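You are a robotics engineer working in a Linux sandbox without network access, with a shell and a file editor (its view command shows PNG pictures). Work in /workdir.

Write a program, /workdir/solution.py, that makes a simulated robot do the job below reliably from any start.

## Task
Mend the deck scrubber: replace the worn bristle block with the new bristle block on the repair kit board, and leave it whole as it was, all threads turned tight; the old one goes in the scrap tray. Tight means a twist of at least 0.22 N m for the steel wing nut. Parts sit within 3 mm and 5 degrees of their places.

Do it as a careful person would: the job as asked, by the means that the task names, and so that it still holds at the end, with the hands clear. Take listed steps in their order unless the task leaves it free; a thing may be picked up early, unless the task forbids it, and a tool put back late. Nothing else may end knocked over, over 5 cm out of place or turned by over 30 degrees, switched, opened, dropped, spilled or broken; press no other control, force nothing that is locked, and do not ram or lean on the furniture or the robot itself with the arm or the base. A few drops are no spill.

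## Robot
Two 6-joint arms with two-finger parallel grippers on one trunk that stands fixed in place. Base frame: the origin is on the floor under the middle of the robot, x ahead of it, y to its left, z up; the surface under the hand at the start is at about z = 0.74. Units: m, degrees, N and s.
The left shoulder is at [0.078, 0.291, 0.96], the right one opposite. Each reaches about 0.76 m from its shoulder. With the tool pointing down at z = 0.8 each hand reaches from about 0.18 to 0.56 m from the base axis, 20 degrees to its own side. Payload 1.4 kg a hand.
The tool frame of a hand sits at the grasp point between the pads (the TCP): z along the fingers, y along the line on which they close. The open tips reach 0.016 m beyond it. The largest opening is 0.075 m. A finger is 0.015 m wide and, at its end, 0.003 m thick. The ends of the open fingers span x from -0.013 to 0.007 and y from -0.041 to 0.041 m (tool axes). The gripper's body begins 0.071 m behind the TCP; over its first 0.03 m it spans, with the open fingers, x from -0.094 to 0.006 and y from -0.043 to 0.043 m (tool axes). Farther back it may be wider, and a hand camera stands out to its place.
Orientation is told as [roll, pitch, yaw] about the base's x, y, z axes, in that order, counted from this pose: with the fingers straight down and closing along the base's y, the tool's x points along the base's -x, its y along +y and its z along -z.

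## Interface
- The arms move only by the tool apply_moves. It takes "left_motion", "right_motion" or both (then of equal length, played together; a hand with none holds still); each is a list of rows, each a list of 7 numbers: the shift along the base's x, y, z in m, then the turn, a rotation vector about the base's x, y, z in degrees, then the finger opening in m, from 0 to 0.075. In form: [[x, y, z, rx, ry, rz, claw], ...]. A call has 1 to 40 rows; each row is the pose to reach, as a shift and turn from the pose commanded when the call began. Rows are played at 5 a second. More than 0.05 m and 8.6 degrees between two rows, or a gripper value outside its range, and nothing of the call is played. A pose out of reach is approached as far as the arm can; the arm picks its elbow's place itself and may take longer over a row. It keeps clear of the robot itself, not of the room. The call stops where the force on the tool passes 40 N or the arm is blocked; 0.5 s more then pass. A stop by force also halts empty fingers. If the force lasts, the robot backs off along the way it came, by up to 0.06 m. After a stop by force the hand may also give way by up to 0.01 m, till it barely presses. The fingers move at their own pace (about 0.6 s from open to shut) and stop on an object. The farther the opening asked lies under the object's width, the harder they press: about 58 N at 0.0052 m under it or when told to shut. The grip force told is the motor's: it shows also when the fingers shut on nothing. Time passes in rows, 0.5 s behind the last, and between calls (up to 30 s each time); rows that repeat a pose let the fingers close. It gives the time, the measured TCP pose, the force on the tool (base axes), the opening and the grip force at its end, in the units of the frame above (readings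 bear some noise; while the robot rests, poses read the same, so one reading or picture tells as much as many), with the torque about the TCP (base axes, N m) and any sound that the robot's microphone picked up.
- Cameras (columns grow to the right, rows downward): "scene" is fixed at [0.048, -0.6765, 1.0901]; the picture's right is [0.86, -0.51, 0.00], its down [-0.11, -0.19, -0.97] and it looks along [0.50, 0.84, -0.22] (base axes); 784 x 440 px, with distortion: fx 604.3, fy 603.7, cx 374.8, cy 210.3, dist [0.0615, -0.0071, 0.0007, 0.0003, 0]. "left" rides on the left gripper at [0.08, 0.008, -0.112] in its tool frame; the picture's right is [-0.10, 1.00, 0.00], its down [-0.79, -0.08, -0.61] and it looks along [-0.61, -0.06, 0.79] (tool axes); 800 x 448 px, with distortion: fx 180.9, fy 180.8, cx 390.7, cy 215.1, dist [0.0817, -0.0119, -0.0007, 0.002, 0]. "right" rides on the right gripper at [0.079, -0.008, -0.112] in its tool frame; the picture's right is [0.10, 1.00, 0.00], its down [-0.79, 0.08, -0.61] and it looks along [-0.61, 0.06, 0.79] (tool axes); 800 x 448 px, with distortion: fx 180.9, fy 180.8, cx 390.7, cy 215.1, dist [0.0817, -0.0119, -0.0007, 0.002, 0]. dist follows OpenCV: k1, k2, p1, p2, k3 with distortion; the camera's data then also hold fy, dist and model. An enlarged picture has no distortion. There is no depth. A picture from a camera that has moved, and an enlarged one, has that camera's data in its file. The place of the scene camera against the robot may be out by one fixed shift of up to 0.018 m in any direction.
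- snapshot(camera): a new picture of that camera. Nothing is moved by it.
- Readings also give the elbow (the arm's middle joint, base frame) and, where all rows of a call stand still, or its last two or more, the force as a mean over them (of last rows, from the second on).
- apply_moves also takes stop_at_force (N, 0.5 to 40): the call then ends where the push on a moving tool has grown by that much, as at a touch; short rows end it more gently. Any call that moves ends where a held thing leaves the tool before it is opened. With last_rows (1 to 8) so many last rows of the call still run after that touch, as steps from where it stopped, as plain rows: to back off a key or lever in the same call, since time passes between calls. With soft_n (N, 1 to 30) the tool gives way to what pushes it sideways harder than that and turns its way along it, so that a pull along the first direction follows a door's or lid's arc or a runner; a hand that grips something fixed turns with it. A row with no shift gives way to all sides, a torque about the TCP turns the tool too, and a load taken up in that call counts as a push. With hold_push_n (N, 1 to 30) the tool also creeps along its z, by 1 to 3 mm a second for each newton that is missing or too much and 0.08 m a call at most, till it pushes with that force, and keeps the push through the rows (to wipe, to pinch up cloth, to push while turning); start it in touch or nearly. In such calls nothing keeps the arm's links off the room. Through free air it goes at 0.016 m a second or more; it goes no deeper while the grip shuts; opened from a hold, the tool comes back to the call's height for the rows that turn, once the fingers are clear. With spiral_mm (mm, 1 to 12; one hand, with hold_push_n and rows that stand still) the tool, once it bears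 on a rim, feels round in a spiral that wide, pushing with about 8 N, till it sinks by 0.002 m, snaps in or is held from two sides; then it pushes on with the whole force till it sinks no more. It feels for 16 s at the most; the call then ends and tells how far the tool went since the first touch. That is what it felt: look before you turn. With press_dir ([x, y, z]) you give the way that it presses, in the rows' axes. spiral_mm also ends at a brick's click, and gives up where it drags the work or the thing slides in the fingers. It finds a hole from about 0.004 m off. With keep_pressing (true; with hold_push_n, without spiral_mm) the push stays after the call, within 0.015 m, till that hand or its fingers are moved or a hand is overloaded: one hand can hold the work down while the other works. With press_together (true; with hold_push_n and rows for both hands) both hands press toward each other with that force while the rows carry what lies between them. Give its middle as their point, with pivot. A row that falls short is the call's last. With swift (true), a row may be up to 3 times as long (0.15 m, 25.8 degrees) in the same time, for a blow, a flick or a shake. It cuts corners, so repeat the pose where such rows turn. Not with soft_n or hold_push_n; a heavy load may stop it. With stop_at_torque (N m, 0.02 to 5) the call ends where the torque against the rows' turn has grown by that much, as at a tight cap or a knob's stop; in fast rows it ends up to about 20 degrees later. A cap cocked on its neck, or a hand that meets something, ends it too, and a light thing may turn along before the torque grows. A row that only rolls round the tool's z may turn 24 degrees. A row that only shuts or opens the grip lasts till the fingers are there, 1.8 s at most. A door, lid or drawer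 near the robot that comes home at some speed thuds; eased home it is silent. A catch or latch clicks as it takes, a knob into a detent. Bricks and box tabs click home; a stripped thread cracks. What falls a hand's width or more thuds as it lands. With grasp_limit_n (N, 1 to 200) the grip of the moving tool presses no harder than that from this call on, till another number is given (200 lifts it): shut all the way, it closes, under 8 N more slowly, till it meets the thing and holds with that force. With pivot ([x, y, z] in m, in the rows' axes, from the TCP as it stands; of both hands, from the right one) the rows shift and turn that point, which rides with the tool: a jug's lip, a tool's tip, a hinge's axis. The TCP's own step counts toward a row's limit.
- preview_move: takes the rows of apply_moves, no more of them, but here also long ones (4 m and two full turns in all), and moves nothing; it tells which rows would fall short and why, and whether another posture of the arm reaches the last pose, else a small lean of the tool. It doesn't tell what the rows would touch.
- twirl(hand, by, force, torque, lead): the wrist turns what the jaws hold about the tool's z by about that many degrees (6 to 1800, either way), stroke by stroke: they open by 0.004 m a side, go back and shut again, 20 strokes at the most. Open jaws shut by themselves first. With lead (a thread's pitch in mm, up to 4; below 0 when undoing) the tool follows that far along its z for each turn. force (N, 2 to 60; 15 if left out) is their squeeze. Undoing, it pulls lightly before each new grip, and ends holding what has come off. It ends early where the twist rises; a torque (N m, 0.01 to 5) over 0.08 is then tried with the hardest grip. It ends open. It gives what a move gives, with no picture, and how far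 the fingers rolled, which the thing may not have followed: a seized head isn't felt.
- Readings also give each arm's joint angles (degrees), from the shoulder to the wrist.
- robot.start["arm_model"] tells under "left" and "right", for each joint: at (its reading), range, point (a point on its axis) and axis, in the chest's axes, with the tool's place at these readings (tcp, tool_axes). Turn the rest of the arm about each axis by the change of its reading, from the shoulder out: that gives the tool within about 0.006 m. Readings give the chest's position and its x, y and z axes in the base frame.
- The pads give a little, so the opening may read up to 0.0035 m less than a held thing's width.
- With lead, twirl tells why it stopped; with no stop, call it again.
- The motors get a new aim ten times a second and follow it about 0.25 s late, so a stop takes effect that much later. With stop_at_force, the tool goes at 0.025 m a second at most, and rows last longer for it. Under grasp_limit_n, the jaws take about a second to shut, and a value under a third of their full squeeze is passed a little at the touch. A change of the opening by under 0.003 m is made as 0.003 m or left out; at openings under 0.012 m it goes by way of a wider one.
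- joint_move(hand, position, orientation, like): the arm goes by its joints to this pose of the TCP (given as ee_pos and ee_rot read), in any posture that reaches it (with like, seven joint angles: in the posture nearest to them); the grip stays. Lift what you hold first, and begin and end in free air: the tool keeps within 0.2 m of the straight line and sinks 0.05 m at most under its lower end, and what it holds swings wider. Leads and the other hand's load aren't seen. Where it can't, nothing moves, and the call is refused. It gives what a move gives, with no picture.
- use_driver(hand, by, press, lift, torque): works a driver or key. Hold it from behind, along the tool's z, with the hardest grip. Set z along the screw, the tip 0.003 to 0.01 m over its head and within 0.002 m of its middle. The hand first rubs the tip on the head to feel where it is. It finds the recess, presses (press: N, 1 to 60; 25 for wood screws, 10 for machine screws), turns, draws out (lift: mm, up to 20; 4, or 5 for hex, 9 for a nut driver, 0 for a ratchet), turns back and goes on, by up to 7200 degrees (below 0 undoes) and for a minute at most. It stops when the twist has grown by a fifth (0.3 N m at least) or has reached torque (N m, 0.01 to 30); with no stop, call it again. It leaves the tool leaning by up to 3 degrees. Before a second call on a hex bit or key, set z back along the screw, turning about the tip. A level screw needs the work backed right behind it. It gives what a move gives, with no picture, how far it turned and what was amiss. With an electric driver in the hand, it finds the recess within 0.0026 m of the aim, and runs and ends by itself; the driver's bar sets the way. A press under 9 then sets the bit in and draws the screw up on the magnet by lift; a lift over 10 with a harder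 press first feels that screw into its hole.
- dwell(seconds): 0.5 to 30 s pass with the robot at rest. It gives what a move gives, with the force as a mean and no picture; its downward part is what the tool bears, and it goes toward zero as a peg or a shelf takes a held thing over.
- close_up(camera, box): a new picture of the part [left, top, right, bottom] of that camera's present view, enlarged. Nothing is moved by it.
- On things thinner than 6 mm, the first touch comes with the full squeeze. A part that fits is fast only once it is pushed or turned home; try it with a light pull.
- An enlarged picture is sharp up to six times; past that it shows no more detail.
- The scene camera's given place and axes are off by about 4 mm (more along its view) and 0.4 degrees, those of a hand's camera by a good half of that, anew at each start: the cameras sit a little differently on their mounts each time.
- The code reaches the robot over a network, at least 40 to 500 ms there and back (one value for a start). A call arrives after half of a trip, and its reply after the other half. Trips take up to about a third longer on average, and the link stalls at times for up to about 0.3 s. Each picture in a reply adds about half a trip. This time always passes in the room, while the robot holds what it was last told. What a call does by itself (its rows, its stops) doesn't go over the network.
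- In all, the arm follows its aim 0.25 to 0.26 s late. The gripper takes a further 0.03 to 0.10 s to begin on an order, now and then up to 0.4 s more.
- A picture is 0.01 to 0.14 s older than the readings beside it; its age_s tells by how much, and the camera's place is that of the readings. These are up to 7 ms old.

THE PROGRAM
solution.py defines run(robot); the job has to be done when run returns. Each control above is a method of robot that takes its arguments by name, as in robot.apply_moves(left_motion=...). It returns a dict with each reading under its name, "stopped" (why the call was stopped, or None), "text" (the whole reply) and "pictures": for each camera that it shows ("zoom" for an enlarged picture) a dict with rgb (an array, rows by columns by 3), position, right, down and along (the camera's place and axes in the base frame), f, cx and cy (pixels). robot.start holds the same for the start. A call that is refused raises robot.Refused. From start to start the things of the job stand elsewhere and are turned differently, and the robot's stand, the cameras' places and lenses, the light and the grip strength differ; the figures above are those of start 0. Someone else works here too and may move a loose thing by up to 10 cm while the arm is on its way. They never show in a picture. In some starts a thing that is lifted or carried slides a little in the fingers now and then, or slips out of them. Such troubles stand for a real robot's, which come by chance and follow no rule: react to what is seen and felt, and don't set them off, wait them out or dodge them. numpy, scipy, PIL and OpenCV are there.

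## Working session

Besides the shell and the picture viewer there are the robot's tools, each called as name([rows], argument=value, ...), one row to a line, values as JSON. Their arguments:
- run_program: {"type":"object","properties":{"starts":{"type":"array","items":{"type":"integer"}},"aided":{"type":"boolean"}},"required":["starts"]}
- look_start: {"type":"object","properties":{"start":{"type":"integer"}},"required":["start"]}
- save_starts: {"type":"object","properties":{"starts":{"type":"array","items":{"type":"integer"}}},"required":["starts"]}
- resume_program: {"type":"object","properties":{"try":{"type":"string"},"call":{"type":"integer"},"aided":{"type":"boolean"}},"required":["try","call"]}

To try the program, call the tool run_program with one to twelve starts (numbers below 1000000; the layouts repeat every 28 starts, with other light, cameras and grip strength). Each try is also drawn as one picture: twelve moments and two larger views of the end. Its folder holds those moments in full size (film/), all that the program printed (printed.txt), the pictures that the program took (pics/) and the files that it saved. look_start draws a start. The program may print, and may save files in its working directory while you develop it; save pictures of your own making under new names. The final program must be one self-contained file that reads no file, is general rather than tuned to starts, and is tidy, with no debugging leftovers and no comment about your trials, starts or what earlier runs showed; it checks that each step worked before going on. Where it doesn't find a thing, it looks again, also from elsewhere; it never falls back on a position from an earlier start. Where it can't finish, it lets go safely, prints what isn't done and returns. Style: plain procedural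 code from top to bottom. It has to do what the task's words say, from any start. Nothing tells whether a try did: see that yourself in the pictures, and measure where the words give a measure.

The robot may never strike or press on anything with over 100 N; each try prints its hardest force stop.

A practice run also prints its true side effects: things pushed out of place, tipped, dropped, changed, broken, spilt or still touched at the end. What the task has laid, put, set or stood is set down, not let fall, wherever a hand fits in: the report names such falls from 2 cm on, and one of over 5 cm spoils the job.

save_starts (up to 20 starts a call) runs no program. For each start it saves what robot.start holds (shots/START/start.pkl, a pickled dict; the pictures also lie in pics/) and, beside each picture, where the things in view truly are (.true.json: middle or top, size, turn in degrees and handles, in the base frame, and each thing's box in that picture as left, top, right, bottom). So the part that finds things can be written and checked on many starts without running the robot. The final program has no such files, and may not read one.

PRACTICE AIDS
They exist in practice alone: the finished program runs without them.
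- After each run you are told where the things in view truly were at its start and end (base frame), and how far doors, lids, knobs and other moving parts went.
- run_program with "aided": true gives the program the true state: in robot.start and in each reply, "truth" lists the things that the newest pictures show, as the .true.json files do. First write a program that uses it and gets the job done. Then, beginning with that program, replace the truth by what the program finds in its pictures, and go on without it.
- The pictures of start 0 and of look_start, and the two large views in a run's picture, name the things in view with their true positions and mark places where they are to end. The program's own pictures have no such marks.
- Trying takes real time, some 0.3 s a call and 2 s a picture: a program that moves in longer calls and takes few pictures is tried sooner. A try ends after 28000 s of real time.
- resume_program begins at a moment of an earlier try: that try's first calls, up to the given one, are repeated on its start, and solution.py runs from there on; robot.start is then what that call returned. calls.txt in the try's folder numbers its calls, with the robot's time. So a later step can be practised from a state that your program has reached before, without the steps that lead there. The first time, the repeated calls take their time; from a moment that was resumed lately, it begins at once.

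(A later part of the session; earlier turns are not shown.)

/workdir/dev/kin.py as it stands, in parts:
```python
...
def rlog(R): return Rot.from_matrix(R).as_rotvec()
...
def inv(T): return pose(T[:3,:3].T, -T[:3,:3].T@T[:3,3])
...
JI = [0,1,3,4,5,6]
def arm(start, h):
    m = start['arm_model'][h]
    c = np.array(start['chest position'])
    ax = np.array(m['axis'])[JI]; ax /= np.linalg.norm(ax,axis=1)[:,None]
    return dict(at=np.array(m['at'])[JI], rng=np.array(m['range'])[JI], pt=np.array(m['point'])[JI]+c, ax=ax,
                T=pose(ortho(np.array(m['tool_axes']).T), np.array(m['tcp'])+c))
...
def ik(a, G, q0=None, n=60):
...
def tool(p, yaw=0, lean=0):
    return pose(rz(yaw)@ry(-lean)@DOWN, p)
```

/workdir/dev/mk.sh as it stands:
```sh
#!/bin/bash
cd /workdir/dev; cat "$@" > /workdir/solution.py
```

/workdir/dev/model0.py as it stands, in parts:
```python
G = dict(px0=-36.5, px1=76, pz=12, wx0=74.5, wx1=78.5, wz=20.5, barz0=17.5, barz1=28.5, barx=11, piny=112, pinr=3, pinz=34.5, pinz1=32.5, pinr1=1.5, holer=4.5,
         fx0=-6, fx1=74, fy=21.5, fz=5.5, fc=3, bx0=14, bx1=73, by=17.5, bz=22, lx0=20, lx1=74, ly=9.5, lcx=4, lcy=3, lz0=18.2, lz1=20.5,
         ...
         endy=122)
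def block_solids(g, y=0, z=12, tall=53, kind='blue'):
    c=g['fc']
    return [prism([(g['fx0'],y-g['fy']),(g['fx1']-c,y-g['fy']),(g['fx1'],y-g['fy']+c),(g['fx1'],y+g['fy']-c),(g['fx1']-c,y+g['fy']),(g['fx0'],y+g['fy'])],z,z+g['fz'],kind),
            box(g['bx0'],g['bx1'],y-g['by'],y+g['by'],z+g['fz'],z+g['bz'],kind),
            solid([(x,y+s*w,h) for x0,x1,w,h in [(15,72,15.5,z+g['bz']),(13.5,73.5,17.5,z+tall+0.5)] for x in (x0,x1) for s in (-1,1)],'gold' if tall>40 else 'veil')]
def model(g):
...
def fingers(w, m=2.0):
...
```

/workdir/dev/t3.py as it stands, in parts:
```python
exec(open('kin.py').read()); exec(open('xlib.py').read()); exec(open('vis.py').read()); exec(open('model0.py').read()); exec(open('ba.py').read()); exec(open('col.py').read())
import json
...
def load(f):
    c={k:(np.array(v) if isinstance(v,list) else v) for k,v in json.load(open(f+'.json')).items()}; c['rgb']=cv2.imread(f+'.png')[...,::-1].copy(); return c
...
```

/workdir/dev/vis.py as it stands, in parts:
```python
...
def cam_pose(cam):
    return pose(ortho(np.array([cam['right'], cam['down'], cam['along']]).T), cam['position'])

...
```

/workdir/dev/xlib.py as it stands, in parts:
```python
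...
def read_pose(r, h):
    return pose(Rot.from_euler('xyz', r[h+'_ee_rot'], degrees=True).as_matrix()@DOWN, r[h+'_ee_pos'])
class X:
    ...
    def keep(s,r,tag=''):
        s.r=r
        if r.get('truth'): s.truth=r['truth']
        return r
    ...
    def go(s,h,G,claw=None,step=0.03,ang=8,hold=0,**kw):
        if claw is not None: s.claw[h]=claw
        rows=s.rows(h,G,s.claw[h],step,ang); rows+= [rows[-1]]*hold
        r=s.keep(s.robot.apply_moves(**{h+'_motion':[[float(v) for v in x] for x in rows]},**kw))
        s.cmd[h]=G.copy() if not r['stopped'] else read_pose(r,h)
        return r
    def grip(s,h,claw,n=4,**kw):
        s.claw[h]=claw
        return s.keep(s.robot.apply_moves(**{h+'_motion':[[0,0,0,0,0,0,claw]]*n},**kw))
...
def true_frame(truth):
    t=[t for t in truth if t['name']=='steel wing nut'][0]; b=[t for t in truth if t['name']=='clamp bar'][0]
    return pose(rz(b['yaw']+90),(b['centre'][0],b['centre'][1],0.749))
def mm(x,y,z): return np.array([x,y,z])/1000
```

run_program(starts=[1,4,9], aided=true)

```text
start 1: the program ran to its end; ended at 142 s after 168 calls; force stops 0; side effects: none; picture: runs/007_start1/film.png
truly, at the start (base frame, m): bristle block middle [0.51, 0.134, 0.787], turned -90.0 degrees; bristle block middle [0.51, 0.078, 0.787], turned -90.0 degrees; bristle block middle [0.437, -0.168, 0.775], turned 174.0 degrees; bristle block middle [0.51, -0.034, 0.787], turned -90.0 degrees; clamp bar middle [0.476, 0.05, 0.772], turned -90.0 degrees; steel wing nut middle [0.476, 0.05, 0.788], turned -90.0 degrees; worn bristle block middle [0.51, 0.022, 0.778], turned -90.0 degrees; scrap top [0.505, 0.285, 0.753], turned -90.0 degrees; scrap tray middle [0.505, 0.285, 0.763], turned -90.0 degrees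; blue work t-shirt middle [0.457, -0.553, 0.784], its own corners (two of the hem, then the upper outer ends) [[0.466, -0.647, 0.743], [0.439, -0.543, 0.742], [0.586, -0.634, 0.752], [0.398, -0.622, 0.741]], the middle of its top edge [0.49, -0.443, 0.745], 12% lying open; scrubber holder middle [0.497, 0.05, 0.769], turned -90.0 degrees; repair kit board middle [0.49, 0.05, 0.747], turned -90.0 degrees
truly, at the end (base frame, m): bristle block middle [0.51, 0.134, 0.787], turned -90.0 degrees; bristle block middle [0.51, 0.078, 0.787], turned -90.0 degrees; bristle block middle [0.437, -0.168, 0.775], turned 174.0 degrees; bristle block middle [0.51, -0.034, 0.787], turned -90.0 degrees; clamp bar middle [0.476, 0.05, 0.772], turned -90.0 degrees; steel wing nut middle [0.476, 0.05, 0.788], turned -90.0 degrees; worn bristle block middle [0.51, 0.022, 0.778], turned -90.0 degrees; scrap top [0.505, 0.285, 0.753], turned -90.0 degrees; scrap tray middle [0.505, 0.285, 0.763], turned -90.0 degrees; blue work t-shirt middle [0.457, -0.553, 0.784], its own corners (two of the hem, then the upper outer ends) [[0.466, -0.647, 0.743], [0.439, -0.543, 0.742], [0.586, -0.634, 0.752], [0.398, -0.622, 0.741]], the middle of its top edge [0.49, -0.443, 0.745], 12% lying open; repair kit board middle [0.49, 0.05, 0.747], turned -90.0 degrees; scrubber holder middle [0.497, 0.05, 0.769], turned -90.0 degrees
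[[1.    0.    0.    0.476]
 [0.    1.    0.    0.05 ]
 [0.    0.    1.    0.749]
 [0.    0.    0.    1.   ]]

start 4: the program ran to its end; ended at 149 s after 168 calls; force stops 0; side effects: none; picture: runs/007_start4/film.png
truly, at the start (base frame, m): bristle block middle [0.407, 0.101, 0.787], turned -45.0 degrees; bristle block middle [0.447, 0.062, 0.787], turned -45.0 degrees; bristle block middle [0.594, -0.132, 0.775], turned 170.0 degrees; bristle block middle [0.526, -0.017, 0.787], turned -45.0 degrees; clamp bar middle [0.443, 0.018, 0.772], turned -45.0 degrees; steel wing nut middle [0.443, 0.018, 0.788], turned -45.0 degrees; worn bristle block middle [0.486, 0.022, 0.778], turned -45.0 degrees; scrap top [0.297, 0.205, 0.753], turned -45.0 degrees; scrap tray middle [0.297, 0.205, 0.763], turned -45.0 degrees; scrubber holder middle [0.458, 0.033, 0.769], turned -45.0 degrees; repair kit board middle [0.453, 0.028, 0.747], turned -45.0 degrees
truly, at the end (base frame, m): bristle block middle [0.407, 0.101, 0.787], turned -45.0 degrees; bristle block middle [0.447, 0.062, 0.787], turned -45.0 degrees; bristle block middle [0.594, -0.132, 0.775], turned 170.0 degrees; bristle block middle [0.526, -0.017, 0.787], turned -45.0 degrees; clamp bar middle [0.443, 0.018, 0.772], turned -45.0 degrees; steel wing nut middle [0.443, 0.018, 0.788], turned -45.0 degrees; worn bristle block middle [0.486, 0.022, 0.778], turned -45.0 degrees; scrap top [0.297, 0.205, 0.753], turned -45.0 degrees; scrap tray middle [0.297, 0.205, 0.763], turned -45.0 degrees; scrubber holder middle [0.458, 0.033, 0.769], turned -45.0 degrees; repair kit board middle [0.453, 0.028, 0.747], turned -45.0 degrees
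[[ 0.7071 -0.7071  0.      0.443 ]
 [ 0.7071  0.7071  0.      0.018 ]
 [ 0.      0.      1.      0.749 ]
 [ 0.      0.      0.      1.    ]]

start 9: the program ran to its end; ended at 139 s after 168 calls; force stops 0; side effects: none; picture: runs/007_start9/film.png
truly, at the start (base frame, m): bristle block middle [0.407, 0.101, 0.787], turned -45.0 degrees; bristle block middle [0.447, 0.062, 0.787], turned -45.0 degrees; bristle block middle [0.571, -0.132, 0.775], turned -157.0 degrees; bristle block middle [0.526, -0.017, 0.787], turned -45.0 degrees; clamp bar middle [0.443, 0.018, 0.772], turned -45.0 degrees; steel wing nut middle [0.443, 0.018, 0.788], turned -45.0 degrees; worn bristle block middle [0.486, 0.022, 0.778], turned -45.0 degrees; scrap top [0.297, 0.205, 0.753], turned -45.0 degrees; scrap tray middle [0.297, 0.205, 0.763], turned -45.0 degrees; scrubber holder middle [0.458, 0.033, 0.769], turned -45.0 degrees; repair kit board middle [0.453, 0.028, 0.747], turned -45.0 degrees
truly, at the end (base frame, m): bristle block middle [0.407, 0.101, 0.787], turned -45.0 degrees; bristle block middle [0.447, 0.062, 0.787], turned -45.0 degrees; bristle block middle [0.571, -0.132, 0.775], turned -157.0 degrees; bristle block middle [0.526, -0.017, 0.787], turned -45.0 degrees; clamp bar middle [0.443, 0.018, 0.772], turned -45.0 degrees; steel wing nut middle [0.443, 0.018, 0.788], turned -45.0 degrees; worn bristle block middle [0.486, 0.022, 0.778], turned -45.0 degrees; scrap top [0.297, 0.205, 0.753], turned -45.0 degrees; scrap tray middle [0.297, 0.205, 0.763], turned -45.0 degrees; scrubber holder middle [0.458, 0.033, 0.769], turned -45.0 degrees; repair kit board middle [0.453, 0.028, 0.747], turned -45.0 degrees
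[[ 0.7071 -0.7071  0.      0.443 ]
 [ 0.7071  0.7071  0.      0.018 ]
 [ 0.      0.      1.      0.749 ]
 [ 0.      0.      0.      1.    ]]
```

```bash
cd /workdir/dev; python3 - <<'E'
s=open('model0.py').read()
i=s.index('G = dict'); j=s.index('def block_solids')
s=s[:i]+'''G = dict(px0=-35.9, px1=77.8, pz=11.8, wx0=74.0, wx1=78.7, wz=21.5, barz0=17.5, barz1=28.45, barx=11, piny=113, pinr=3, pinz=33.7, pinz1=31.6, pinr1=1.9, holer=4.5,
         fx0=-6, fx1=74, fy=21.5, fz=5.6, fc=3, bx0=13.8, bx1=72.9, by=16.45, bz=23.85, lx0=21.1, lx1=74, ly=9.7, lcx=3.9, lcy=2.1, lz0=18.7, lz1=21.45,
         rx0=14.1, ry=5.8, rcx=4.2, rcy=3, boardx0=-91.1, boardx1=118.2, boardy=310, kx0=-37.45, kx1=80.3, ky=123.65, kw=7.55, kl=31.4, kz=5.9, hubr=8.5, hubz=39)
'''+s[j:]
open('model0.py','w').write(s)
E
cat > pre.py <<'E'
import os
for f in ['kin','xlib','vis','model0','col','ba']: exec(open(f'/workdir/dev/{f}.py').read())
import sys,time,json
E
cat > t4.py <<'E'
exec(open('pre.py').read())
M=model(G)
out=[]
for st in (1,4,9):
    log=pickle.load(open(f'../runs/007_start{st}/log.pkl','rb')); s0=pickle.load(open(f'../shots/{st}/start.pkl','rb'))
    for i,e in enumerate(log):
        if 'TH' not in e: continue
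        h=e['cam']; cam=e['pic']; C=cam_pose(cam); E=read_pose(e['read'],h); TH=e['TH']
        F=[(fingers(e['read'][h+'_gripper_width']),inv(C)@E)]
        T=aim(cam,M,inv(C)@TH,F); T,info=fit(cam,M,T,F,reaches=(14,10,7,5,3,2,2))
        Et=TH@inv(T)@inv(C)@E
        a=arm(s0,h); q=np.array(e['read'][h+'_joint angles'])[JI]; q0,_=ik(a,E,q); qt,_=ik(a,Et,q)
        out.append(dict(st=st,h=h,tag=e['tag'],E=E,Et=Et,q=q0,qt=qt,cmd=e['cmd'],good=np.mean(np.abs(info['r'][info['w']>0.3])<0.8),F=e['read'][h+'_ft_force'],M=e['read'][h+'_moment']))
        o=out[-1]; f=lambda v:' '.join('%6.2f'%x for x in v)
        print(st,h[0],'%-9s'%e['tag'],'cmd-read',f((E[:3,3]-e['cmd'][:3,3])*1000),'| dp',f((Et[:3,3]-E[:3,3])*1000),'dr',f(np.degrees(rlog(Et[:3,:3]@E[:3,:3].T))),'dq',f(qt-q0),'%.2f'%o['good'])
        for k in ('img','hsv','red','blue','gold','orange'): cam.pop(k,None)
pickle.dump(out,open('err.pkl','wb'))
E
python3 t4.py > t4.out; head -72 t4.out
```

```text
1 l a         cmd-read  -1.20  -1.10  -0.50 | dp   2.60   4.53  -2.99 dr   4.50  -0.41  -4.10 dq   0.85   2.13  -2.96   2.64   3.09  -4.11 0.63
1 l lean5     cmd-read  -0.10  -0.60   0.60 | dp   2.27   0.06  -1.62 dr   4.06  -0.61  -4.34 dq   1.40   2.99  -4.99   3.52   3.48  -3.25 0.80
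1 l lean15    cmd-read  -1.70   0.20  -1.10 | dp   3.38   6.08  -3.69 dr   4.48  -0.72  -3.58 dq   0.71   1.84  -2.30   2.01   3.37  -3.75 0.79
1 l lean25    cmd-read  -1.30   0.60  -1.60 | dp   3.06   5.98  -4.31 dr   4.91  -0.85  -2.92 dq   0.73   1.64  -1.80   1.74   3.32  -3.83 0.77
1 l lean35    cmd-read  -0.90   0.00  -1.00 | dp   3.42   6.20  -4.86 dr   5.18  -0.78  -2.16 dq   0.60   1.65  -1.75   1.78   3.08  -3.92 0.70
1 l lean25    cmd-read   1.10   0.60   0.80 | dp   2.04   4.18  -3.87 dr   4.99  -0.91  -3.11 dq   1.01   1.60  -1.80   1.74   3.39  -3.83 0.78
1 l lean15    cmd-read   0.90   0.60   1.30 | dp   2.15  -1.34  -2.73 dr   4.15  -1.03  -3.97 dq   1.49   2.04  -2.85   1.94   3.27  -3.42 0.79
1 l lean5     cmd-read   1.60  -0.30   1.20 | dp   2.40   0.13  -1.62 dr   4.08  -0.56  -4.32 dq   1.38   3.18  -5.35   3.74   3.49  -3.23 0.81
1 l yaw-80    cmd-read  -0.50   0.30  -2.30 | dp   5.43   1.23  -4.44 dr   4.11  -1.03  -3.81 dq   0.97   2.88  -4.28   3.48   3.39  -3.71 0.82
1 l yaw-55    cmd-read  -1.10   0.40  -1.40 | dp   5.35   4.37  -4.65 dr   4.37  -1.06  -3.30 dq   0.70   2.28  -3.07   2.61   3.32  -3.77 0.84
1 l yaw-30    cmd-read  -0.90   0.10  -0.30 | dp   3.86   5.75  -3.76 dr   4.64  -0.83  -3.21 dq   0.68   1.87  -2.46   2.25   3.31  -3.81 0.79
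1 l yaw0      cmd-read   1.00  -1.10   0.70 | dp   1.83   5.79  -3.20 dr   4.70  -0.51  -3.51 dq   0.75   1.54  -1.88   1.69   3.24  -3.93 0.79
1 l yaw30     cmd-read   0.10  -0.50  -0.60 | dp  -0.61   4.68  -2.84 dr   4.89  -0.05  -3.79 dq   1.03   1.64  -2.03   1.91   3.63  -3.53 0.82
1 l yaw0      cmd-read  -0.60  -0.20  -0.80 | dp   1.13   5.17  -3.37 dr   4.73  -0.43  -3.60 dq   0.87   1.55  -1.83   1.69   3.27  -3.88 0.78
1 l yaw-30    cmd-read  -0.10   0.20  -1.20 | dp   2.73   3.91  -3.47 dr   4.73  -0.88  -3.42 dq   0.98   1.85  -2.45   2.24   3.43  -3.76 0.79
1 l s0_0_0    cmd-read  -0.40   0.60  -1.40 | dp   3.22   5.89  -4.04 dr   4.72  -0.77  -3.23 dq   0.72   1.76  -2.12   1.91   3.36  -3.78 0.75
1 l s0_1_0    cmd-read  -1.40   0.60  -1.70 | dp   2.97   5.57  -4.44 dr   4.72  -0.74  -3.26 dq   0.77   1.80  -2.09   1.87   3.37  -3.75 0.74
1 l s0_2_0    cmd-read  -1.40   0.30  -1.80 | dp   2.70   5.30  -4.04 dr   4.72  -0.76  -3.34 dq   0.82   1.72  -2.06   1.88   3.35  -3.80 0.74
1 l s0_4_0    cmd-read  -1.10  -0.10  -1.20 | dp   1.90   4.09  -4.14 dr   4.73  -0.73  -3.48 dq   1.00   1.75  -2.08   1.91   3.36  -3.75 0.76
1 l s0_8_0    cmd-read  -0.50   0.00  -1.30 | dp   1.61  -4.39  -3.02 dr   5.29  -0.36  -3.06 dq   2.03   3.28  -5.03   4.07   4.09  -2.43 0.78
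1 l s0_7_0    cmd-read  -0.80   0.40  -0.80 | dp   2.29   4.40  -3.98 dr   4.75  -0.73  -3.38 dq   0.95   1.76  -2.12   1.93   3.40  -3.71 0.76
1 l s0_6_0    cmd-read  -0.30   0.10  -0.20 | dp   2.85   5.64  -3.72 dr   4.72  -0.77  -3.24 dq   0.78   1.65  -2.00   1.86   3.37  -3.76 0.74
1 l s0_4_0    cmd-read   0.80   0.20   1.40 | dp   3.09   5.92  -3.40 dr   4.71  -0.82  -3.15 dq   0.73   1.61  -2.00   1.87   3.38  -3.74 0.74
1 l s0_0_0    cmd-read   0.80  -0.50   1.70 | dp   3.28   5.86  -3.68 dr   4.69  -0.88  -3.18 dq   0.72   1.64  -2.01   1.81   3.36  -3.79 0.75
1 l s1_0_0    cmd-read   0.60  -0.30   1.50 | dp   3.02   5.24  -3.45 dr   4.70  -0.85  -3.23 dq   0.80   1.68  -2.13   1.93   3.37  -3.77 0.75
1 l s3_0_0    cmd-read   1.30  -0.40   1.20 | dp   2.27   4.27  -3.72 dr   4.70  -0.88  -3.38 dq   0.95   1.65  -2.03   1.82   3.38  -3.77 0.75
1 l s8_0_0    cmd-read   0.10  -1.20   1.60 | dp   1.89   3.41  -3.44 dr   4.71  -0.87  -3.43 dq   1.06   1.68  -2.16   1.93   3.40  -3.72 0.78
1 l s7_0_0    cmd-read   0.10  -0.40   0.40 | dp   2.07   3.68  -3.81 dr   4.71  -0.85  -3.44 dq   1.02   1.73  -2.15   1.89   3.40  -3.74 0.76
1 l s5_0_0    cmd-read  -0.80  -0.40  -1.20 | dp   2.79   5.04  -4.35 dr   4.73  -0.79  -3.30 dq   0.84   1.80  -2.15   1.89   3.39  -3.76 0.76
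1 l s0_0_0    cmd-read  -1.00   0.70  -1.90 | dp   3.25   6.04  -4.45 dr   4.73  -0.75  -3.24 dq   0.71   1.80  -2.10   1.88   3.36  -3.79 0.74
1 l s0_0_-1   cmd-read  -1.00   0.60  -1.70 | dp   3.36   6.03  -4.28 dr   4.74  -0.73  -3.22 dq   0.70   1.82  -2.18   1.95   3.35  -3.79 0.74
1 l s0_0_-3   cmd-read  -0.40   0.20  -0.20 | dp   3.27   5.95  -3.64 dr   4.71  -0.81  -3.22 dq   0.71   1.69  -2.10   1.92   3.36  -3.80 0.75
1 l s0_0_-8   cmd-read   0.40  -0.40   1.60 | dp   3.44   5.88  -3.39 dr   4.68  -0.86  -3.20 dq   0.70   1.66  -2.12   1.91   3.35  -3.80 0.75
1 l s0_0_-7   cmd-read   0.00   0.10   0.40 | dp   3.16   5.71  -3.72 dr   4.69  -0.83  -3.23 dq   0.74   1.68  -2.08   1.88   3.35  -3.79 0.74
1 l s0_0_-5   cmd-read  -0.30   0.00  -1.50 | dp   3.22   5.90  -4.14 dr   4.71  -0.79  -3.22 dq   0.72   1.73  -2.07   1.87   3.34  -3.80 0.74
1 l s0_0_0    cmd-read   0.10  -0.40  -2.40 | dp   3.16   5.79  -4.41 dr   4.72  -0.75  -3.22 dq   0.73   1.80  -2.12   1.89   3.34  -3.78 0.75
1 r a         cmd-read   0.40  -0.10   0.20 | dp  -0.56  -0.80  -1.67 dr  -0.21  -0.09  -3.25 dq   0.06  -0.21   0.76  -0.15   1.01   3.17 0.87
1 r lean5     cmd-read  -1.40  -1.90   8.90 | dp  -0.30   0.20  -1.61 dr  -0.45  -0.23  -3.22 dq   0.14   0.97  -1.62   1.05   1.09   3.23 0.87
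1 r lean15    cmd-read  -1.80   0.30  -3.60 | dp   0.14  -2.32  -2.72 dr  -0.31  -0.02  -3.44 dq  -0.13  -0.17   0.91  -0.23   0.98   3.18 0.83
1 r lean25    cmd-read  -1.90   0.10  -3.90 | dp  -0.38  -2.46  -2.58 dr   0.23   0.23  -3.26 dq  -0.12  -0.07   0.64  -0.05   0.89   3.08 0.82
1 r lean35    cmd-read  -1.90  -0.50  -2.30 | dp  -0.03  -2.70  -2.33 dr   0.69   0.73  -3.01 dq  -0.25   0.16   0.07   0.52   0.58   2.96 0.76
1 r lean25    cmd-read   0.00  -0.20   0.50 | dp  -1.77  -0.90  -1.71 dr   0.31   0.07  -2.96 dq   0.14  -0.25   0.81  -0.17   0.97   3.01 0.83
1 r lean15    cmd-read   0.20   0.40  -0.80 | dp  -1.47  -0.54  -2.31 dr  -0.31  -0.15  -3.15 dq   0.17  -0.30   1.06  -0.32   1.09   3.18 0.81
1 r lean5     cmd-read  -0.30   0.30  -0.60 | dp  -0.34   0.01  -1.58 dr  -0.51  -0.26  -3.23 dq   0.14   0.37  -0.41   0.44   1.15   3.23 0.87
1 r yaw-80    cmd-read  -1.50  -1.90  -3.20 | dp  -1.63  -1.68  -2.30 dr  -0.99   0.97  -3.19 dq   0.07   1.00  -1.49   1.24   0.97   3.19 0.81
1 r yaw-55    cmd-read  -2.00  -1.50  -3.60 | dp  -0.92  -2.31  -3.11 dr  -0.51   0.56  -3.25 dq  -0.04   0.25   0.16   0.12   1.04   3.04 0.87
1 r yaw-30    cmd-read  -0.40   0.80   0.50 | dp  -0.66  -1.90  -1.80 dr  -0.01   0.25  -3.26 dq  -0.07  -0.18   0.69  -0.10   0.90   3.07 0.85
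1 r yaw0      cmd-read  -0.60   0.50   0.20 | dp   0.91  -1.91  -1.90 dr   0.06  -0.30  -3.39 dq  -0.10  -0.11   0.62  -0.02   0.97   3.23 0.80
1 r yaw30     cmd-read  -1.80  -0.50  -0.30 | dp   2.57  -0.82  -1.13 dr   0.07  -0.99  -3.22 dq  -0.02  -1.29   2.95  -1.37   0.97   3.29 0.76
1 r yaw0      cmd-read  -1.10  -1.90  -3.10 | dp  -0.99   0.01  -2.75 dr  -0.06  -0.32  -3.13 dq   0.22  -0.00   0.61  -0.02   1.07   3.28 0.78
1 r yaw-30    cmd-read  -1.30  -0.70  -2.70 | dp  -1.98  -0.84  -2.91 dr  -0.13   0.18  -3.09 dq   0.15  -0.15   0.88  -0.25   1.02   3.09 0.88
1 r s0_0_0    cmd-read  -1.20  -1.20  -2.90 | dp  -0.06  -2.31  -2.71 dr  -0.05   0.11  -3.36 dq  -0.12  -0.03   0.62  -0.06   0.95   3.12 0.79
1 r s0_1_0    cmd-read  -0.30  -0.30  -0.70 | dp   0.17  -2.27  -2.17 dr   0.00   0.07  -3.38 dq  -0.13  -0.07   0.58  -0.04   0.96   3.13 0.82
1 r s0_2_0    cmd-read   0.70   0.60   0.80 | dp   0.12  -2.34  -1.68 dr   0.07   0.03  -3.33 dq  -0.14  -0.24   0.79  -0.17   0.94   3.08 0.82
1 r s0_4_0    cmd-read   0.20   0.50   0.90 | dp   0.25  -2.31  -2.17 dr   0.10   0.04  -3.32 dq  -0.15  -0.22   0.87  -0.28   0.91   3.06 0.80
1 r s0_8_0    cmd-read  -0.70   0.40   0.00 | dp   0.16  -2.32  -2.29 dr   0.02   0.08  -3.36 dq  -0.13  -0.12   0.71  -0.12   0.94   3.11 0.78
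1 r s0_7_0    cmd-read  -1.20  -0.20  -1.80 | dp  -0.36  -1.77  -2.39 dr  -0.02   0.06  -3.31 dq  -0.04  -0.09   0.67  -0.09   0.98   3.14 0.78
1 r s0_6_0    cmd-read  -1.50  -0.40  -2.70 | dp  -0.84  -1.07  -2.61 dr  -0.07   0.09  -3.25 dq   0.05   0.05   0.44   0.06   0.99   3.18 0.79
1 r s0_4_0    cmd-read  -2.50  -1.20  -2.60 | dp  -1.53  -0.57  -3.01 dr  -0.05   0.10  -3.14 dq   0.13  -0.01   0.65  -0.09   0.96   3.16 0.79
1 r s0_0_0    cmd-read  -2.20  -0.50  -2.80 | dp  -1.83  -0.36  -2.50 dr  -0.05   0.09  -3.09 dq   0.17  -0.05   0.62  -0.03   0.96   3.14 0.80
1 r s1_0_0    cmd-read  -2.70  -0.70  -2.30 | dp  -1.80  -0.35  -2.36 dr  -0.04   0.06  -3.06 dq   0.17  -0.10   0.67  -0.08   0.97   3.12 0.80
1 r s3_0_0    cmd-read  -1.90   0.60   0.20 | dp  -1.62  -0.13  -1.66 dr   0.06   0.01  -3.08 dq   0.17  -0.18   0.68  -0.11   0.97   3.13 0.81
1 r s8_0_0    cmd-read  -1.40   0.70   0.20 | dp  -1.71  -0.06  -1.84 dr   0.07  -0.00  -3.08 dq   0.19  -0.23   0.83  -0.22   0.98   3.15 0.82
1 r s7_0_0    cmd-read  -0.40   0.70   0.20 | dp  -1.73  -0.09  -1.87 dr   0.08  -0.01  -3.08 dq   0.19  -0.26   0.88  -0.25   0.98   3.15 0.83
1 r s5_0_0    cmd-read  -2.40  -1.80  -3.30 | dp  -1.12  -0.84  -2.64 dr  -0.09   0.07  -3.21 dq   0.09   0.04   0.48   0.03   1.01   3.17 0.80
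1 r s0_0_0    cmd-read  -1.80  -2.20  -3.80 | dp   0.14  -2.69  -2.73 dr  -0.08   0.13  -3.37 dq  -0.17   0.01   0.55   0.01   0.94   3.09 0.81
1 r s0_0_-1   cmd-read  -2.40  -1.70  -3.10 | dp   0.03  -2.43  -2.36 dr  -0.07   0.07  -3.38 dq  -0.12  -0.04   0.56   0.01   1.00   3.14 0.78
1 r s0_0_-3   cmd-read  -2.20  -2.20  -2.30 | dp  -0.28  -2.10  -2.30 dr  -0.06   0.07  -3.35 dq  -0.08  -0.05   0.57   0.00   0.99   3.15 0.79
1 r s0_0_-8   cmd-read  -2.70  -1.60  -2.60 | dp   0.24  -2.57  -2.19 dr  -0.01   0.04  -3.36 dq  -0.16  -0.09   0.63  -0.08   0.96   3.09 0.80
1 r s0_0_-7   cmd-read  -2.20  -1.80  -3.40 | dp  -0.16  -2.28  -2.24 dr   0.01   0.02  -3.30 dq  -0.11  -0.17   0.79  -0.19   0.95   3.07 0.81
1 r s0_0_-5   cmd-read  -0.50  -0.80  -2.20 | dp  -0.29  -1.91  -2.20 dr  -0.00   0.05  -3.31 dq  -0.06  -0.08   0.62  -0.06   0.97   3.12 0.79
1 r s0_0_0    cmd-read  -0.50  -0.70  -2.40 | dp  -0.07  -1.78  -2.40 dr   0.00   0.04  -3.30 dq  -0.07  -0.02   0.55  -0.07   0.98   3.11 0.80
```

```bash
cd /workdir/dev; sed -n '73,216p' t4.out | grep -v ' s[0-9]_0_[0-9]' | cut -c1-160
```

```text
4 l a         cmd-read  -0.59  -1.59   1.80 | dp  -0.27   2.00  -2.28 dr   0.83   0.18  -2.02 dq   0.02   0.29   0.01  -0.11   0.28  -2.10 0.80
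4 l lean5     cmd-read   0.81   0.01   1.60 | dp   0.89   3.27  -2.60 dr   0.14   0.43  -2.01 dq  -0.36   0.48  -0.25   0.02  -0.25  -2.37 0.75
4 l lean15    cmd-read  -1.49   0.21  -1.10 | dp   0.04   2.70  -3.27 dr   0.83   0.31  -1.97 dq  -0.09   0.41   0.03  -0.16   0.21  -2.15 0.76
4 l lean25    cmd-read  -2.59   0.11  -1.40 | dp  -0.15   3.37  -2.83 dr   1.12   0.35  -1.82 dq  -0.11   0.17   0.39  -0.37   0.26  -2.17 0.72
4 l lean35    cmd-read  -2.09   0.11  -1.70 | dp  -0.24   3.38  -2.68 dr   1.18   0.60  -1.76 dq  -0.21   0.02   0.60  -0.63  -0.05  -2.38 0.66
4 l lean25    cmd-read   1.01  -0.29   1.20 | dp  -0.78   2.10  -2.05 dr   1.11   0.25  -1.88 dq   0.06   0.11   0.32  -0.31   0.30  -2.07 0.72
4 l lean15    cmd-read   1.41  -0.19   2.10 | dp  -0.02   2.34  -1.77 dr   0.86   0.32  -1.78 dq  -0.05   0.43  -0.36   0.28   0.24  -1.92 0.76
4 l lean5     cmd-read   0.81  -0.39   0.90 | dp   1.27   3.61  -2.57 dr   0.05   0.57  -1.98 dq  -0.48   0.57  -0.41   0.13  -0.41  -2.45 0.73
4 l yaw-80    cmd-read  -1.59   1.21  -1.30 | dp   1.83  -0.26  -3.23 dr   1.09  -0.55  -1.94 dq   0.28   0.87  -0.79   0.36   0.62  -1.96 0.80
4 l yaw-55    cmd-read   0.11  -0.09   0.30 | dp   2.75   2.54  -2.65 dr   0.97  -0.26  -1.80 dq  -0.17   0.63  -0.50   0.19   0.20  -2.17 0.72
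4 l yaw-30    cmd-read   0.51  -0.99   1.50 | dp   1.23   2.66  -2.64 dr   1.13  -0.10  -1.80 dq  -0.05   0.45  -0.17  -0.00   0.35  -2.08 0.81
4 l yaw0      cmd-read   0.31  -1.49   1.70 | dp   0.66   3.44  -2.10 dr   0.76   0.45  -1.80 dq  -0.30   0.26   0.01  -0.09  -0.07  -2.21 0.77
4 l yaw30     cmd-read   0.21  -0.59   1.00 | dp  -0.39   2.50  -2.16 dr   0.13   0.79  -1.98 dq  -0.35  -0.08   0.62  -0.68  -0.38  -2.48 0.78
4 l yaw0      cmd-read  -0.39   1.41  -0.70 | dp  -0.47   1.95  -2.46 dr   0.98   0.53  -1.87 dq  -0.01   0.51  -0.34   0.24   0.11  -2.02 0.77
4 l yaw-30    cmd-read  -1.29   1.51  -1.40 | dp  -0.67   1.54  -2.84 dr   1.41  -0.46  -1.95 dq   0.37   0.17   0.39  -0.40   0.87  -1.94 0.79
4 l s0_1_0    cmd-read  -0.45  -0.46   0.30 | dp   0.80   3.42  -2.58 dr   0.68   0.56  -1.82 dq  -0.35   0.34  -0.02  -0.14  -0.17  -2.28 0.72
4 l s0_2_0    cmd-read  -0.04   0.03  -0.70 | dp  -0.30   2.48  -2.22 dr   0.91   0.53  -1.76 dq  -0.10   0.42  -0.25   0.21   0.08  -1.98 0.74
4 l s0_4_0    cmd-read  -1.13   0.81  -1.80 | dp  -0.32   2.67  -2.47 dr   0.84   0.64  -1.77 dq  -0.16   0.44  -0.22   0.19  -0.04  -2.03 0.74
4 l s0_8_0    cmd-read  -1.20   0.89  -0.80 | dp  -0.74   2.40  -2.71 dr   0.91   0.51  -1.88 dq  -0.05   0.35   0.01  -0.01   0.09  -2.06 0.73
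4 l s0_7_0    cmd-read  -1.51   1.19  -0.50 | dp  -0.60   2.61  -2.50 dr   0.89   0.51  -1.85 dq  -0.09   0.32   0.02  -0.01   0.07  -2.07 0.74
4 l s0_6_0    cmd-read  -0.12  -0.60   1.10 | dp   0.09   3.18  -2.40 dr   0.99   0.21  -1.82 dq  -0.10   0.18   0.26  -0.28   0.31  -2.10 0.73
4 l s0_4_0    cmd-read   0.37   0.01   1.10 | dp  -0.31   2.44  -1.88 dr   0.87   0.41  -1.83 dq  -0.08   0.27  -0.04   0.02   0.10  -2.05 0.76
4 l s0_0_-1   cmd-read  -0.26   0.04   1.10 | dp   0.46   3.22  -2.73 dr   0.99   0.22  -1.80 dq  -0.13   0.27   0.17  -0.28   0.32  -2.11 0.76
4 l s0_0_-3   cmd-read  -0.46  -0.06   2.70 | dp   0.54   3.31  -2.60 dr   0.97   0.20  -1.79 dq  -0.15   0.23   0.21  -0.31   0.31  -2.11 0.75
4 l s0_0_-8   cmd-read  -0.66   0.64   2.70 | dp  -0.05   2.80  -1.76 dr   0.86   0.40  -1.81 dq  -0.13   0.25  -0.04   0.02   0.10  -2.08 0.75
4 l s0_0_-7   cmd-read  -0.26   0.14   1.50 | dp  -0.06   3.51  -2.51 dr   0.87   0.08  -1.96 dq  -0.12  -0.10   0.78  -0.75   0.29  -2.26 0.71
4 l s0_0_-5   cmd-read  -0.56  -0.16  -0.10 | dp  -0.15   3.72  -2.75 dr   1.03  -0.04  -1.91 dq  -0.06  -0.12   0.89  -0.81   0.50  -2.19 0.71
4 r a         cmd-read   0.21   1.71  -0.40 | dp   3.37 -18.15  -3.12 dr  -4.07   3.35   1.50 dq  -1.57   3.77  -6.05   7.76   0.46  -3.23 0.89
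4 r lean5     cmd-read  -0.29   0.41  -2.00 | dp   4.11 -19.04  -0.57 dr  -4.02   3.70   1.49 dq  -1.64   5.35  -9.25   9.42   0.60  -3.16 0.79
4 r lean15    cmd-read  -0.99  -0.39  -2.20 | dp   2.93 -18.41  -3.65 dr  -4.03   3.47   1.58 dq  -1.58   3.68  -5.77   7.65   0.41  -3.29 0.89
4 r lean25    cmd-read  -1.39  -1.89  -2.20 | dp   0.42 -13.11  -9.19 dr  -5.12   2.42   0.07 dq  -0.38   3.33  -4.41   6.34   2.30  -1.32 0.65
4 r lean35    cmd-read  -0.29  -1.79  -1.20 | dp  -1.46 -11.49 -10.43 dr  -5.94   2.37  -1.04 dq   0.30   2.80  -4.08   6.80   3.65  -0.46 0.59
4 r lean25    cmd-read   0.11   0.81   0.50 | dp   0.70 -13.07  -9.45 dr  -5.06   1.94  -0.42 dq  -0.29   2.96  -3.73   5.55   2.70  -0.89 0.68
4 r lean15    cmd-read   0.31   1.01   0.60 | dp   4.39 -19.44  -3.18 dr  -3.93   3.39   1.37 dq  -1.82   3.65  -5.89   7.74   0.34  -3.33 0.91
4 r lean5     cmd-read   0.51   0.31   0.60 | dp   5.10 -19.57   0.14 dr  -3.86   3.54   1.41 dq  -1.78   5.15  -9.07   9.24   0.56  -3.22 0.82
4 r yaw-80    cmd-read   0.21   0.51   0.80 | dp   5.68 -16.20  -2.05 dr  -3.36   3.29   1.50 dq  -1.66   5.94 -10.46  10.27   0.79  -3.32 0.82
4 r yaw-55    cmd-read  -0.89   0.81  -1.10 | dp   5.08 -18.89  -3.87 dr  -3.53   3.27   1.37 dq  -1.86   4.34  -7.17   8.61   0.48  -3.46 0.88
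4 r yaw-30    cmd-read  -1.19  -0.49  -1.60 | dp   3.99 -18.82  -5.25 dr  -4.24   3.17   1.09 dq  -1.59   3.87  -6.14   7.98   0.79  -3.00 0.78
4 r yaw0      cmd-read  -0.69  -0.89  -2.00 | dp   3.12 -19.69  -5.88 dr  -4.22   3.58   1.38 dq  -1.74   3.47  -5.33   7.41   0.14  -3.30 0.84
4 r yaw30     cmd-read   0.81   1.21   1.70 | dp   2.67 -19.34  -5.47 dr  -4.26   3.71   1.35 dq  -1.70   3.36  -5.17   6.94   0.06  -3.21 0.78
4 r yaw0      cmd-read  -0.59   0.31   0.30 | dp   2.23 -18.39  -5.53 dr  -4.26   3.47   1.52 dq  -1.52   3.39  -5.28   7.36   0.21  -3.25 0.84
4 r yaw-30    cmd-read   0.51  -0.09   1.20 | dp   3.08 -17.77  -4.26 dr  -4.05   3.27   1.49 dq  -1.51   3.74  -6.16   8.14   0.47  -3.26 0.83
4 r s0_1_0    cmd-read  -1.25  -0.36  -1.60 | dp   0.25 -15.17  -5.51 dr  -5.26   3.04   0.50 dq  -0.66   3.87  -6.08   8.10   1.87  -1.70 0.72
4 r s0_2_0    cmd-read  -0.54  -1.07  -1.50 | dp   3.86 -19.92  -5.40 dr  -4.04   3.43   1.30 dq  -1.83   3.50  -5.43   7.63   0.25  -3.34 0.89
4 r s0_4_0    cmd-read  -0.83   0.01  -1.40 | dp   3.28 -18.63  -5.42 dr  -4.69   3.19   0.86 dq  -1.43   3.73  -5.85   7.93   1.05  -2.67 0.75
4 r s0_8_0    cmd-read  -0.90   0.29  -1.20 | dp   4.24 -20.06  -5.69 dr  -4.11   3.36   1.30 dq  -1.85   3.49  -5.35   7.56   0.26  -3.37 0.87
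4 r s0_7_0    cmd-read  -0.81   0.49  -1.00 | dp   3.64 -19.39  -5.67 dr  -4.08   3.34   1.44 dq  -1.75   3.45  -5.29   7.51   0.23  -3.40 0.83
4 r s0_6_0    cmd-read  -1.22   1.10  -1.10 | dp   3.42 -19.22  -5.33 dr  -4.09   3.33   1.45 dq  -1.71   3.41  -5.30   7.55   0.26  -3.37 0.86
4 r s0_4_0    cmd-read  -0.73   1.11  -0.60 | dp   2.33 -17.29  -5.30 dr  -4.42   3.22   1.30 dq  -1.32   3.60  -5.67   7.77   0.72  -2.94 0.78
4 r s0_0_-1   cmd-read  -1.36  -0.26  -1.00 | dp   1.19 -16.01  -5.01 dr  -5.13   3.04   0.71 dq  -0.85   3.84  -6.14   8.15   1.68  -2.06 0.73
4 r s0_0_-3   cmd-read  -0.96  -0.66  -0.80 | dp   2.77 -18.00  -5.03 dr  -4.00   3.38   1.54 dq  -1.57   3.47  -5.48   7.63   0.25  -3.32 0.85
4 r s0_0_-8   cmd-read  -0.36   0.04   1.50 | dp   1.55 -16.09  -4.49 dr  -5.08   2.98   0.76 dq  -0.89   3.74  -6.14   8.18   1.65  -2.17 0.72
4 r s0_0_-7   cmd-read   0.24  -0.36   0.40 | dp  -1.05  -9.86 -10.65 dr  -5.48   0.60  -1.03 dq   0.59   2.82  -2.92   3.94   4.19   0.49 0.65
4 r s0_0_-5   cmd-read   1.14   0.44   0.00 | dp   0.93 -15.89  -4.95 dr  -4.78   3.16   1.04 dq  -0.95   3.66  -5.91   8.02   1.22  -2.41 0.77
9 l a         cmd-read  -1.69  -0.19   1.60 | dp   5.86   4.27  -1.12 dr   3.95   1.94  -5.97 dq  -0.14   5.11  -8.85   6.23   1.18  -6.44 0.82
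9 l lean5     cmd-read  -0.09  -0.99   1.00 | dp   6.21   4.38  -2.36 dr   3.29   1.26  -6.05 dq   0.03   6.05 -10.71   7.07   1.72  -6.10 0.75
9 l lean15    cmd-read  -1.99   0.11  -1.10 | dp   5.29   0.54  -2.17 dr   5.68   1.21  -5.61 dq   0.90   6.48 -11.13   7.95   3.17  -5.14 0.73
9 l lean25    cmd-read  -1.79   1.01  -2.00 | dp   3.17   8.81  -3.39 dr   5.35   2.62  -5.32 dq  -0.33   3.72  -5.71   5.03   1.32  -6.40 0.80
9 l lean35    cmd-read  -1.99   0.21  -1.90 | dp   3.65   8.53  -2.91 dr   6.24   2.88  -4.75 dq  -0.39   3.43  -5.18   4.70   1.26  -6.51 0.75
9 l lean25    cmd-read   1.51  -0.59   1.30 | dp   3.56   8.74  -2.78 dr   5.39   2.51  -5.18 dq  -0.35   3.66  -5.76   5.03   1.35  -6.35 0.78
9 l lean15    cmd-read   1.01  -0.09   1.00 | dp   3.30   8.41  -2.61 dr   4.50   2.20  -5.56 dq  -0.24   4.19  -6.90   5.73   1.47  -6.17 0.83
9 l lean5     cmd-read   1.71   0.41   1.20 | dp   6.64   4.31  -2.50 dr   3.42   1.23  -5.99 dq   0.05   6.29 -11.14   7.29   1.85  -6.02 0.74
9 l yaw-80    cmd-read  -0.89   1.71  -1.20 | dp   6.24   5.04  -4.74 dr   3.64   0.61  -5.42 dq  -0.15   3.55  -5.43   5.21   0.78  -6.09 0.87
9 l yaw-55    cmd-read   0.31   0.51  -1.40 | dp   6.76   8.23  -4.27 dr   4.19   1.11  -5.20 dq  -0.45   3.52  -5.45   5.16   0.74  -6.19 0.85
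9 l yaw-30    cmd-read   0.51  -1.19   1.40 | dp   4.71   8.38  -3.54 dr   4.71   1.52  -5.32 dq  -0.26   3.44  -5.40   4.98   1.07  -6.22 0.87
9 l yaw0      cmd-read  -0.09  -1.19   0.90 | dp   3.55   8.70  -2.62 dr   4.86   2.42  -5.35 dq  -0.30   4.00  -6.49   5.54   1.37  -6.21 0.82
9 l yaw30     cmd-read   0.11  -0.69   1.10 | dp   2.37   7.55  -1.11 dr   4.04   3.11  -5.64 dq  -0.39   4.60  -7.96   6.11   1.36  -6.38 0.81
9 l yaw0      cmd-read   0.11   0.51  -0.20 | dp   2.14   7.74  -3.35 dr   4.90   2.56  -5.51 dq  -0.11   4.02  -6.34   5.46   1.37  -6.17 0.85
9 l yaw-30    cmd-read  -0.39   0.41  -2.90 | dp   4.48   8.62  -4.32 dr   4.77   1.66  -5.32 dq  -0.26   3.51  -5.33   4.92   1.10  -6.20 0.88
9 l s0_1_0    cmd-read   0.85  -2.16   0.80 | dp   3.27   8.97  -2.26 dr   4.77   2.55  -5.31 dq  -0.37   3.92  -6.46   5.61   1.26  -6.20 0.81
9 l s0_2_0    cmd-read  -0.74  -0.17  -1.90 | dp   2.99   8.94  -3.51 dr   4.86   2.54  -5.44 dq  -0.30   3.91  -6.10   5.28   1.39  -6.26 0.81
9 l s0_4_0    cmd-read  -1.43  -0.29  -2.10 | dp   3.32   9.12  -3.63 dr   4.84   2.55  -5.41 dq  -0.34   3.92  -6.07   5.24   1.38  -6.27 0.81
9 l s0_8_0    cmd-read  -1.50  -0.61  -1.50 | dp   5.59  -0.27   0.21 dr   6.08   1.25  -5.37 dq   0.97   5.68  -9.93   7.49   3.25  -5.08 0.60
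9 l s0_7_0    cmd-read  -1.71   0.59  -1.10 | dp   7.19   0.32  -1.17 dr   5.16   1.50  -5.74 dq   0.48   5.36  -9.11   6.33   2.29  -5.89 0.66
9 l s0_6_0    cmd-read  -1.02  -0.80   0.30 | dp   3.20   9.01  -2.89 dr   4.83   2.44  -5.40 dq  -0.32   3.71  -5.85   5.14   1.39  -6.26 0.78
9 l s0_4_0    cmd-read  -0.03  -0.59   1.60 | dp   2.78   8.28  -2.63 dr   4.83   2.44  -5.45 dq  -0.23   3.77  -6.04   5.29   1.37  -6.22 0.82
9 l s0_0_-1   cmd-read  -1.06  -1.16   0.90 | dp   3.62   9.18  -2.62 dr   4.86   2.48  -5.33 dq  -0.37   3.96  -6.43   5.53   1.39  -6.23 0.79
9 l s0_0_-3   cmd-read  -2.06  -0.56   0.00 | dp   3.50   9.17  -2.79 dr   4.87   2.48  -5.38 dq  -0.35   3.90  -6.26   5.42   1.39  -6.27 0.82
9 l s0_0_-8   cmd-read  -1.46  -0.46   1.60 | dp   3.44   8.90  -2.58 dr   4.84   2.44  -5.37 dq  -0.32   3.86  -6.26   5.43   1.40  -6.22 0.79
9 l s0_0_-7   cmd-read  -1.16   0.34   0.00 | dp   2.53   8.35  -2.94 dr   4.83   2.44  -5.50 dq  -0.20   3.75  -5.99   5.25   1.39  -6.24 0.81
9 l s0_0_-5   cmd-read  -0.56  -0.16  -1.20 | dp   2.71   8.25  -2.96 dr   4.86   2.47  -5.47 dq  -0.21   3.86  -6.19   5.38   1.39  -6.22 0.79
9 r a         cmd-read   2.81  -0.89  -1.10 | dp  -3.84   0.11   1.58 dr   1.53  -1.07  -2.22 dq   0.14  -2.78   4.59  -3.86   0.11   2.42 0.87
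9 r lean5     cmd-read   2.01  -0.19   0.70 | dp  -3.47   0.10  -0.04 dr   1.45  -1.35  -2.46 dq   0.08  -3.55   6.43  -4.95   0.03   2.55 0.85
9 r lean15    cmd-read   0.51  -0.49  -1.30 | dp  -4.90   0.89   0.72 dr   1.46  -0.99  -2.02 dq   0.29  -2.64   4.57  -3.88   0.08   2.38 0.82
9 r lean25    cmd-read  -0.49  -1.79  -1.60 | dp  -4.95   0.45   2.38 dr   1.54  -0.72  -1.79 dq   0.26  -2.33   3.69  -3.30   0.09   2.23 0.83
9 r lean35    cmd-read   0.61  -0.49  -1.50 | dp  -5.21  -0.21   2.96 dr   1.60  -0.52  -1.43 dq   0.20  -2.11   3.32  -3.11   0.04   1.98 0.80
9 r lean25    cmd-read   0.91  -0.29   1.00 | dp  -3.37  -1.21   2.79 dr   1.66  -0.72  -2.02 dq  -0.06  -2.37   3.70  -3.35  -0.02   2.20 0.85
9 r lean15    cmd-read  -0.49   0.51   1.00 | dp  -3.71   0.02   1.73 dr   1.64  -0.97  -2.16 dq   0.07  -2.68   4.40  -3.78  -0.05   2.34 0.83
9 r lean5     cmd-read   0.01   0.51   0.70 | dp  -3.49  -0.18   0.06 dr   1.49  -1.30  -2.50 dq   0.03  -3.57   6.42  -4.91  -0.03   2.55 0.86
9 r yaw-80    cmd-read   1.11  -0.19   0.50 | dp  -1.32   0.96   1.11 dr   0.56  -0.90  -2.11 dq   0.24  -2.07   3.55  -3.36   0.20   2.48 0.75
9 r yaw-55    cmd-read  -0.89   0.31  -1.70 | dp  -1.76  -1.45   0.56 dr   1.08  -0.79  -2.17 dq  -0.10  -2.41   4.30  -3.86   0.01   2.21 0.90
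9 r yaw-30    cmd-read  -0.99  -0.19  -1.70 | dp  -2.83  -1.58   1.19 dr   1.46  -0.74  -2.14 dq  -0.12  -2.52   4.37  -3.80  -0.06   2.18 0.88
9 r yaw0      cmd-read  -2.09  -0.59  -1.30 | dp  -4.40  -0.07   1.80 dr   1.71  -0.95  -2.20 dq   0.16  -2.64   4.43  -3.70   0.16   2.46 0.78
9 r yaw30     cmd-read   0.71   0.41   0.90 | dp  -4.57   1.47   2.13 dr   2.12  -1.21  -2.06 dq   0.28  -2.77   4.59  -3.77   0.01   2.51 0.83
9 r yaw0      cmd-read  -0.19  -0.59  -1.60 | dp  -6.08   1.93   1.24 dr   1.65  -1.01  -1.94 dq   0.50  -2.62   4.53  -3.80   0.27   2.51 0.79
9 r yaw-30    cmd-read   0.81  -0.19   0.70 | dp  -4.32   0.37   1.82 dr   1.44  -0.81  -1.98 dq   0.20  -2.58   4.32  -3.73   0.06   2.31 0.90
9 r s0_1_0    cmd-read   0.05   0.54   0.20 | dp  -3.37  -1.09   1.57 dr   1.62  -0.79  -2.09 dq  -0.06  -2.53   4.30  -3.73  -0.07   2.20 0.83
9 r s0_2_0    cmd-read  -0.14   0.43  -0.10 | dp  -3.54  -0.98   1.35 dr   1.63  -0.80  -2.12 dq  -0.03  -2.55   4.38  -3.82  -0.05   2.25 0.83
9 r s0_4_0    cmd-read  -0.03   0.51  -0.40 | dp  -3.36  -0.94   1.48 dr   1.60  -0.80  -2.11 dq  -0.03  -2.50   4.27  -3.74  -0.03   2.23 0.82
9 r s0_8_0    cmd-read  -1.10   0.19  -2.10 | dp  -3.20  -0.89   1.34 dr   1.65  -0.77  -2.11 dq  -0.05  -2.45   4.21  -3.74  -0.08   2.22 0.79
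9 r s0_7_0    cmd-read  -1.11   0.09  -1.80 | dp  -4.13  -0.37   1.14 dr   1.60  -0.76  -2.00 dq   0.08  -2.49   4.32  -3.78  -0.04   2.23 0.79
9 r s0_6_0    cmd-read  -0.02   0.50  -0.60 | dp  -4.96   0.72   1.46 dr   1.61  -0.79  -1.84 dq   0.25  -2.52   4.31  -3.76  -0.02   2.25 0.79
9 r s0_4_0    cmd-read   0.07   0.81  -0.60 | dp  -5.18   1.02   1.50 dr   1.59  -0.80  -1.89 dq   0.30  -2.53   4.31  -3.77   0.03   2.33 0.80
9 r s0_0_-1   cmd-read  -0.26  -0.86  -0.40 | dp  -4.85   0.79   1.66 dr   1.60  -0.87  -1.92 dq   0.26  -2.57   4.34  -3.80   0.03   2.31 0.83
9 r s0_0_-3   cmd-read   0.04  -1.36  -0.10 | dp  -4.90   0.90   1.60 dr   1.59  -0.85  -1.87 dq   0.27  -2.52   4.27  -3.75   0.01   2.28 0.82
9 r s0_0_-8   cmd-read   0.94  -0.66   1.20 | dp  -4.88   0.76   2.18 dr   1.64  -0.91  -1.90 dq   0.25  -2.64   4.38  -3.82   0.02   2.30 0.81
9 r s0_0_-7   cmd-read   0.14  -1.06  -0.40 | dp  -4.83   0.35   1.72 dr   1.55  -0.86  -1.96 dq   0.23  -2.57   4.35  -3.77   0.07   2.31 0.81
9 r s0_0_-5   cmd-read  -0.56  -0.06  -2.00 | dp  -4.37  -0.24   1.43 dr   1.54  -0.83  -2.05 dq   0.14  -2.52   4.33  -3.77   0.07   2.31 0.82
```

```bash
cd /workdir/dev; cat > e5.py <<'E'
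def run(robot):
    x=X(robot); TH=true_frame(x.truth)
    h='right'
    x.go('left',tool((0.3,0.33,0.93),0,10))
    def err(tag):
        E=read_pose(x.r,h); C=x.cmd[h]
        print('%-12s'%tag,'t %.1f'%x.r['time'],np.round((E[:3,3]-C[:3,3])*1000,1),np.round(np.degrees(rlog(E[:3,:3]@C[:3,:3].T)),1),x.r[h+'_ft_force'],x.r[h+'_moment'])
    P=lambda *p: TH@tool(mm(*p),20,20)
    x.go(h,P(-20,0,100)); err('move')
    for i in range(4): x.keep(robot.dwell(seconds=1)); err('dwell')
    for i in range(4): x.grip(h,0.075,1); err('still1')
    for i in range(4): x.grip(h,0.075,6); err('still6')
    for step in (0.03,0.01,0.003):
        for p in [(-20,20,100),(-20,20,85),(-40,20,85),(-20,0,100)]:
            x.go(h,P(*p),step=step); err(f'move{step}')
            x.keep(robot.dwell(seconds=1)); err('  dwell')
    for p in [(-20,20,100),(-20,20,85),(-40,20,85),(-20,0,100)]:
        x.go(h,P(*p),step=0.01,hold=6); err(f'movehold')
    for p in [(-20,20,100),(-20,20,85),(-40,20,85),(-20,0,100)]:
        G=P(*p); x.go(h,G,step=0.01); err(f'move')
        for i in range(4):
            C=x.cmd[h].copy(); C[:3,3]+=G[:3,3]-read_pose(x.r,h)[:3,3]; x.go(h,C); print('    corr',np.round((read_pose(x.r,h)[:3,3]-G[:3,3])*1000,1))
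E
./mk.sh kin.py xlib.py e5.py
```

```text
(no output)
```

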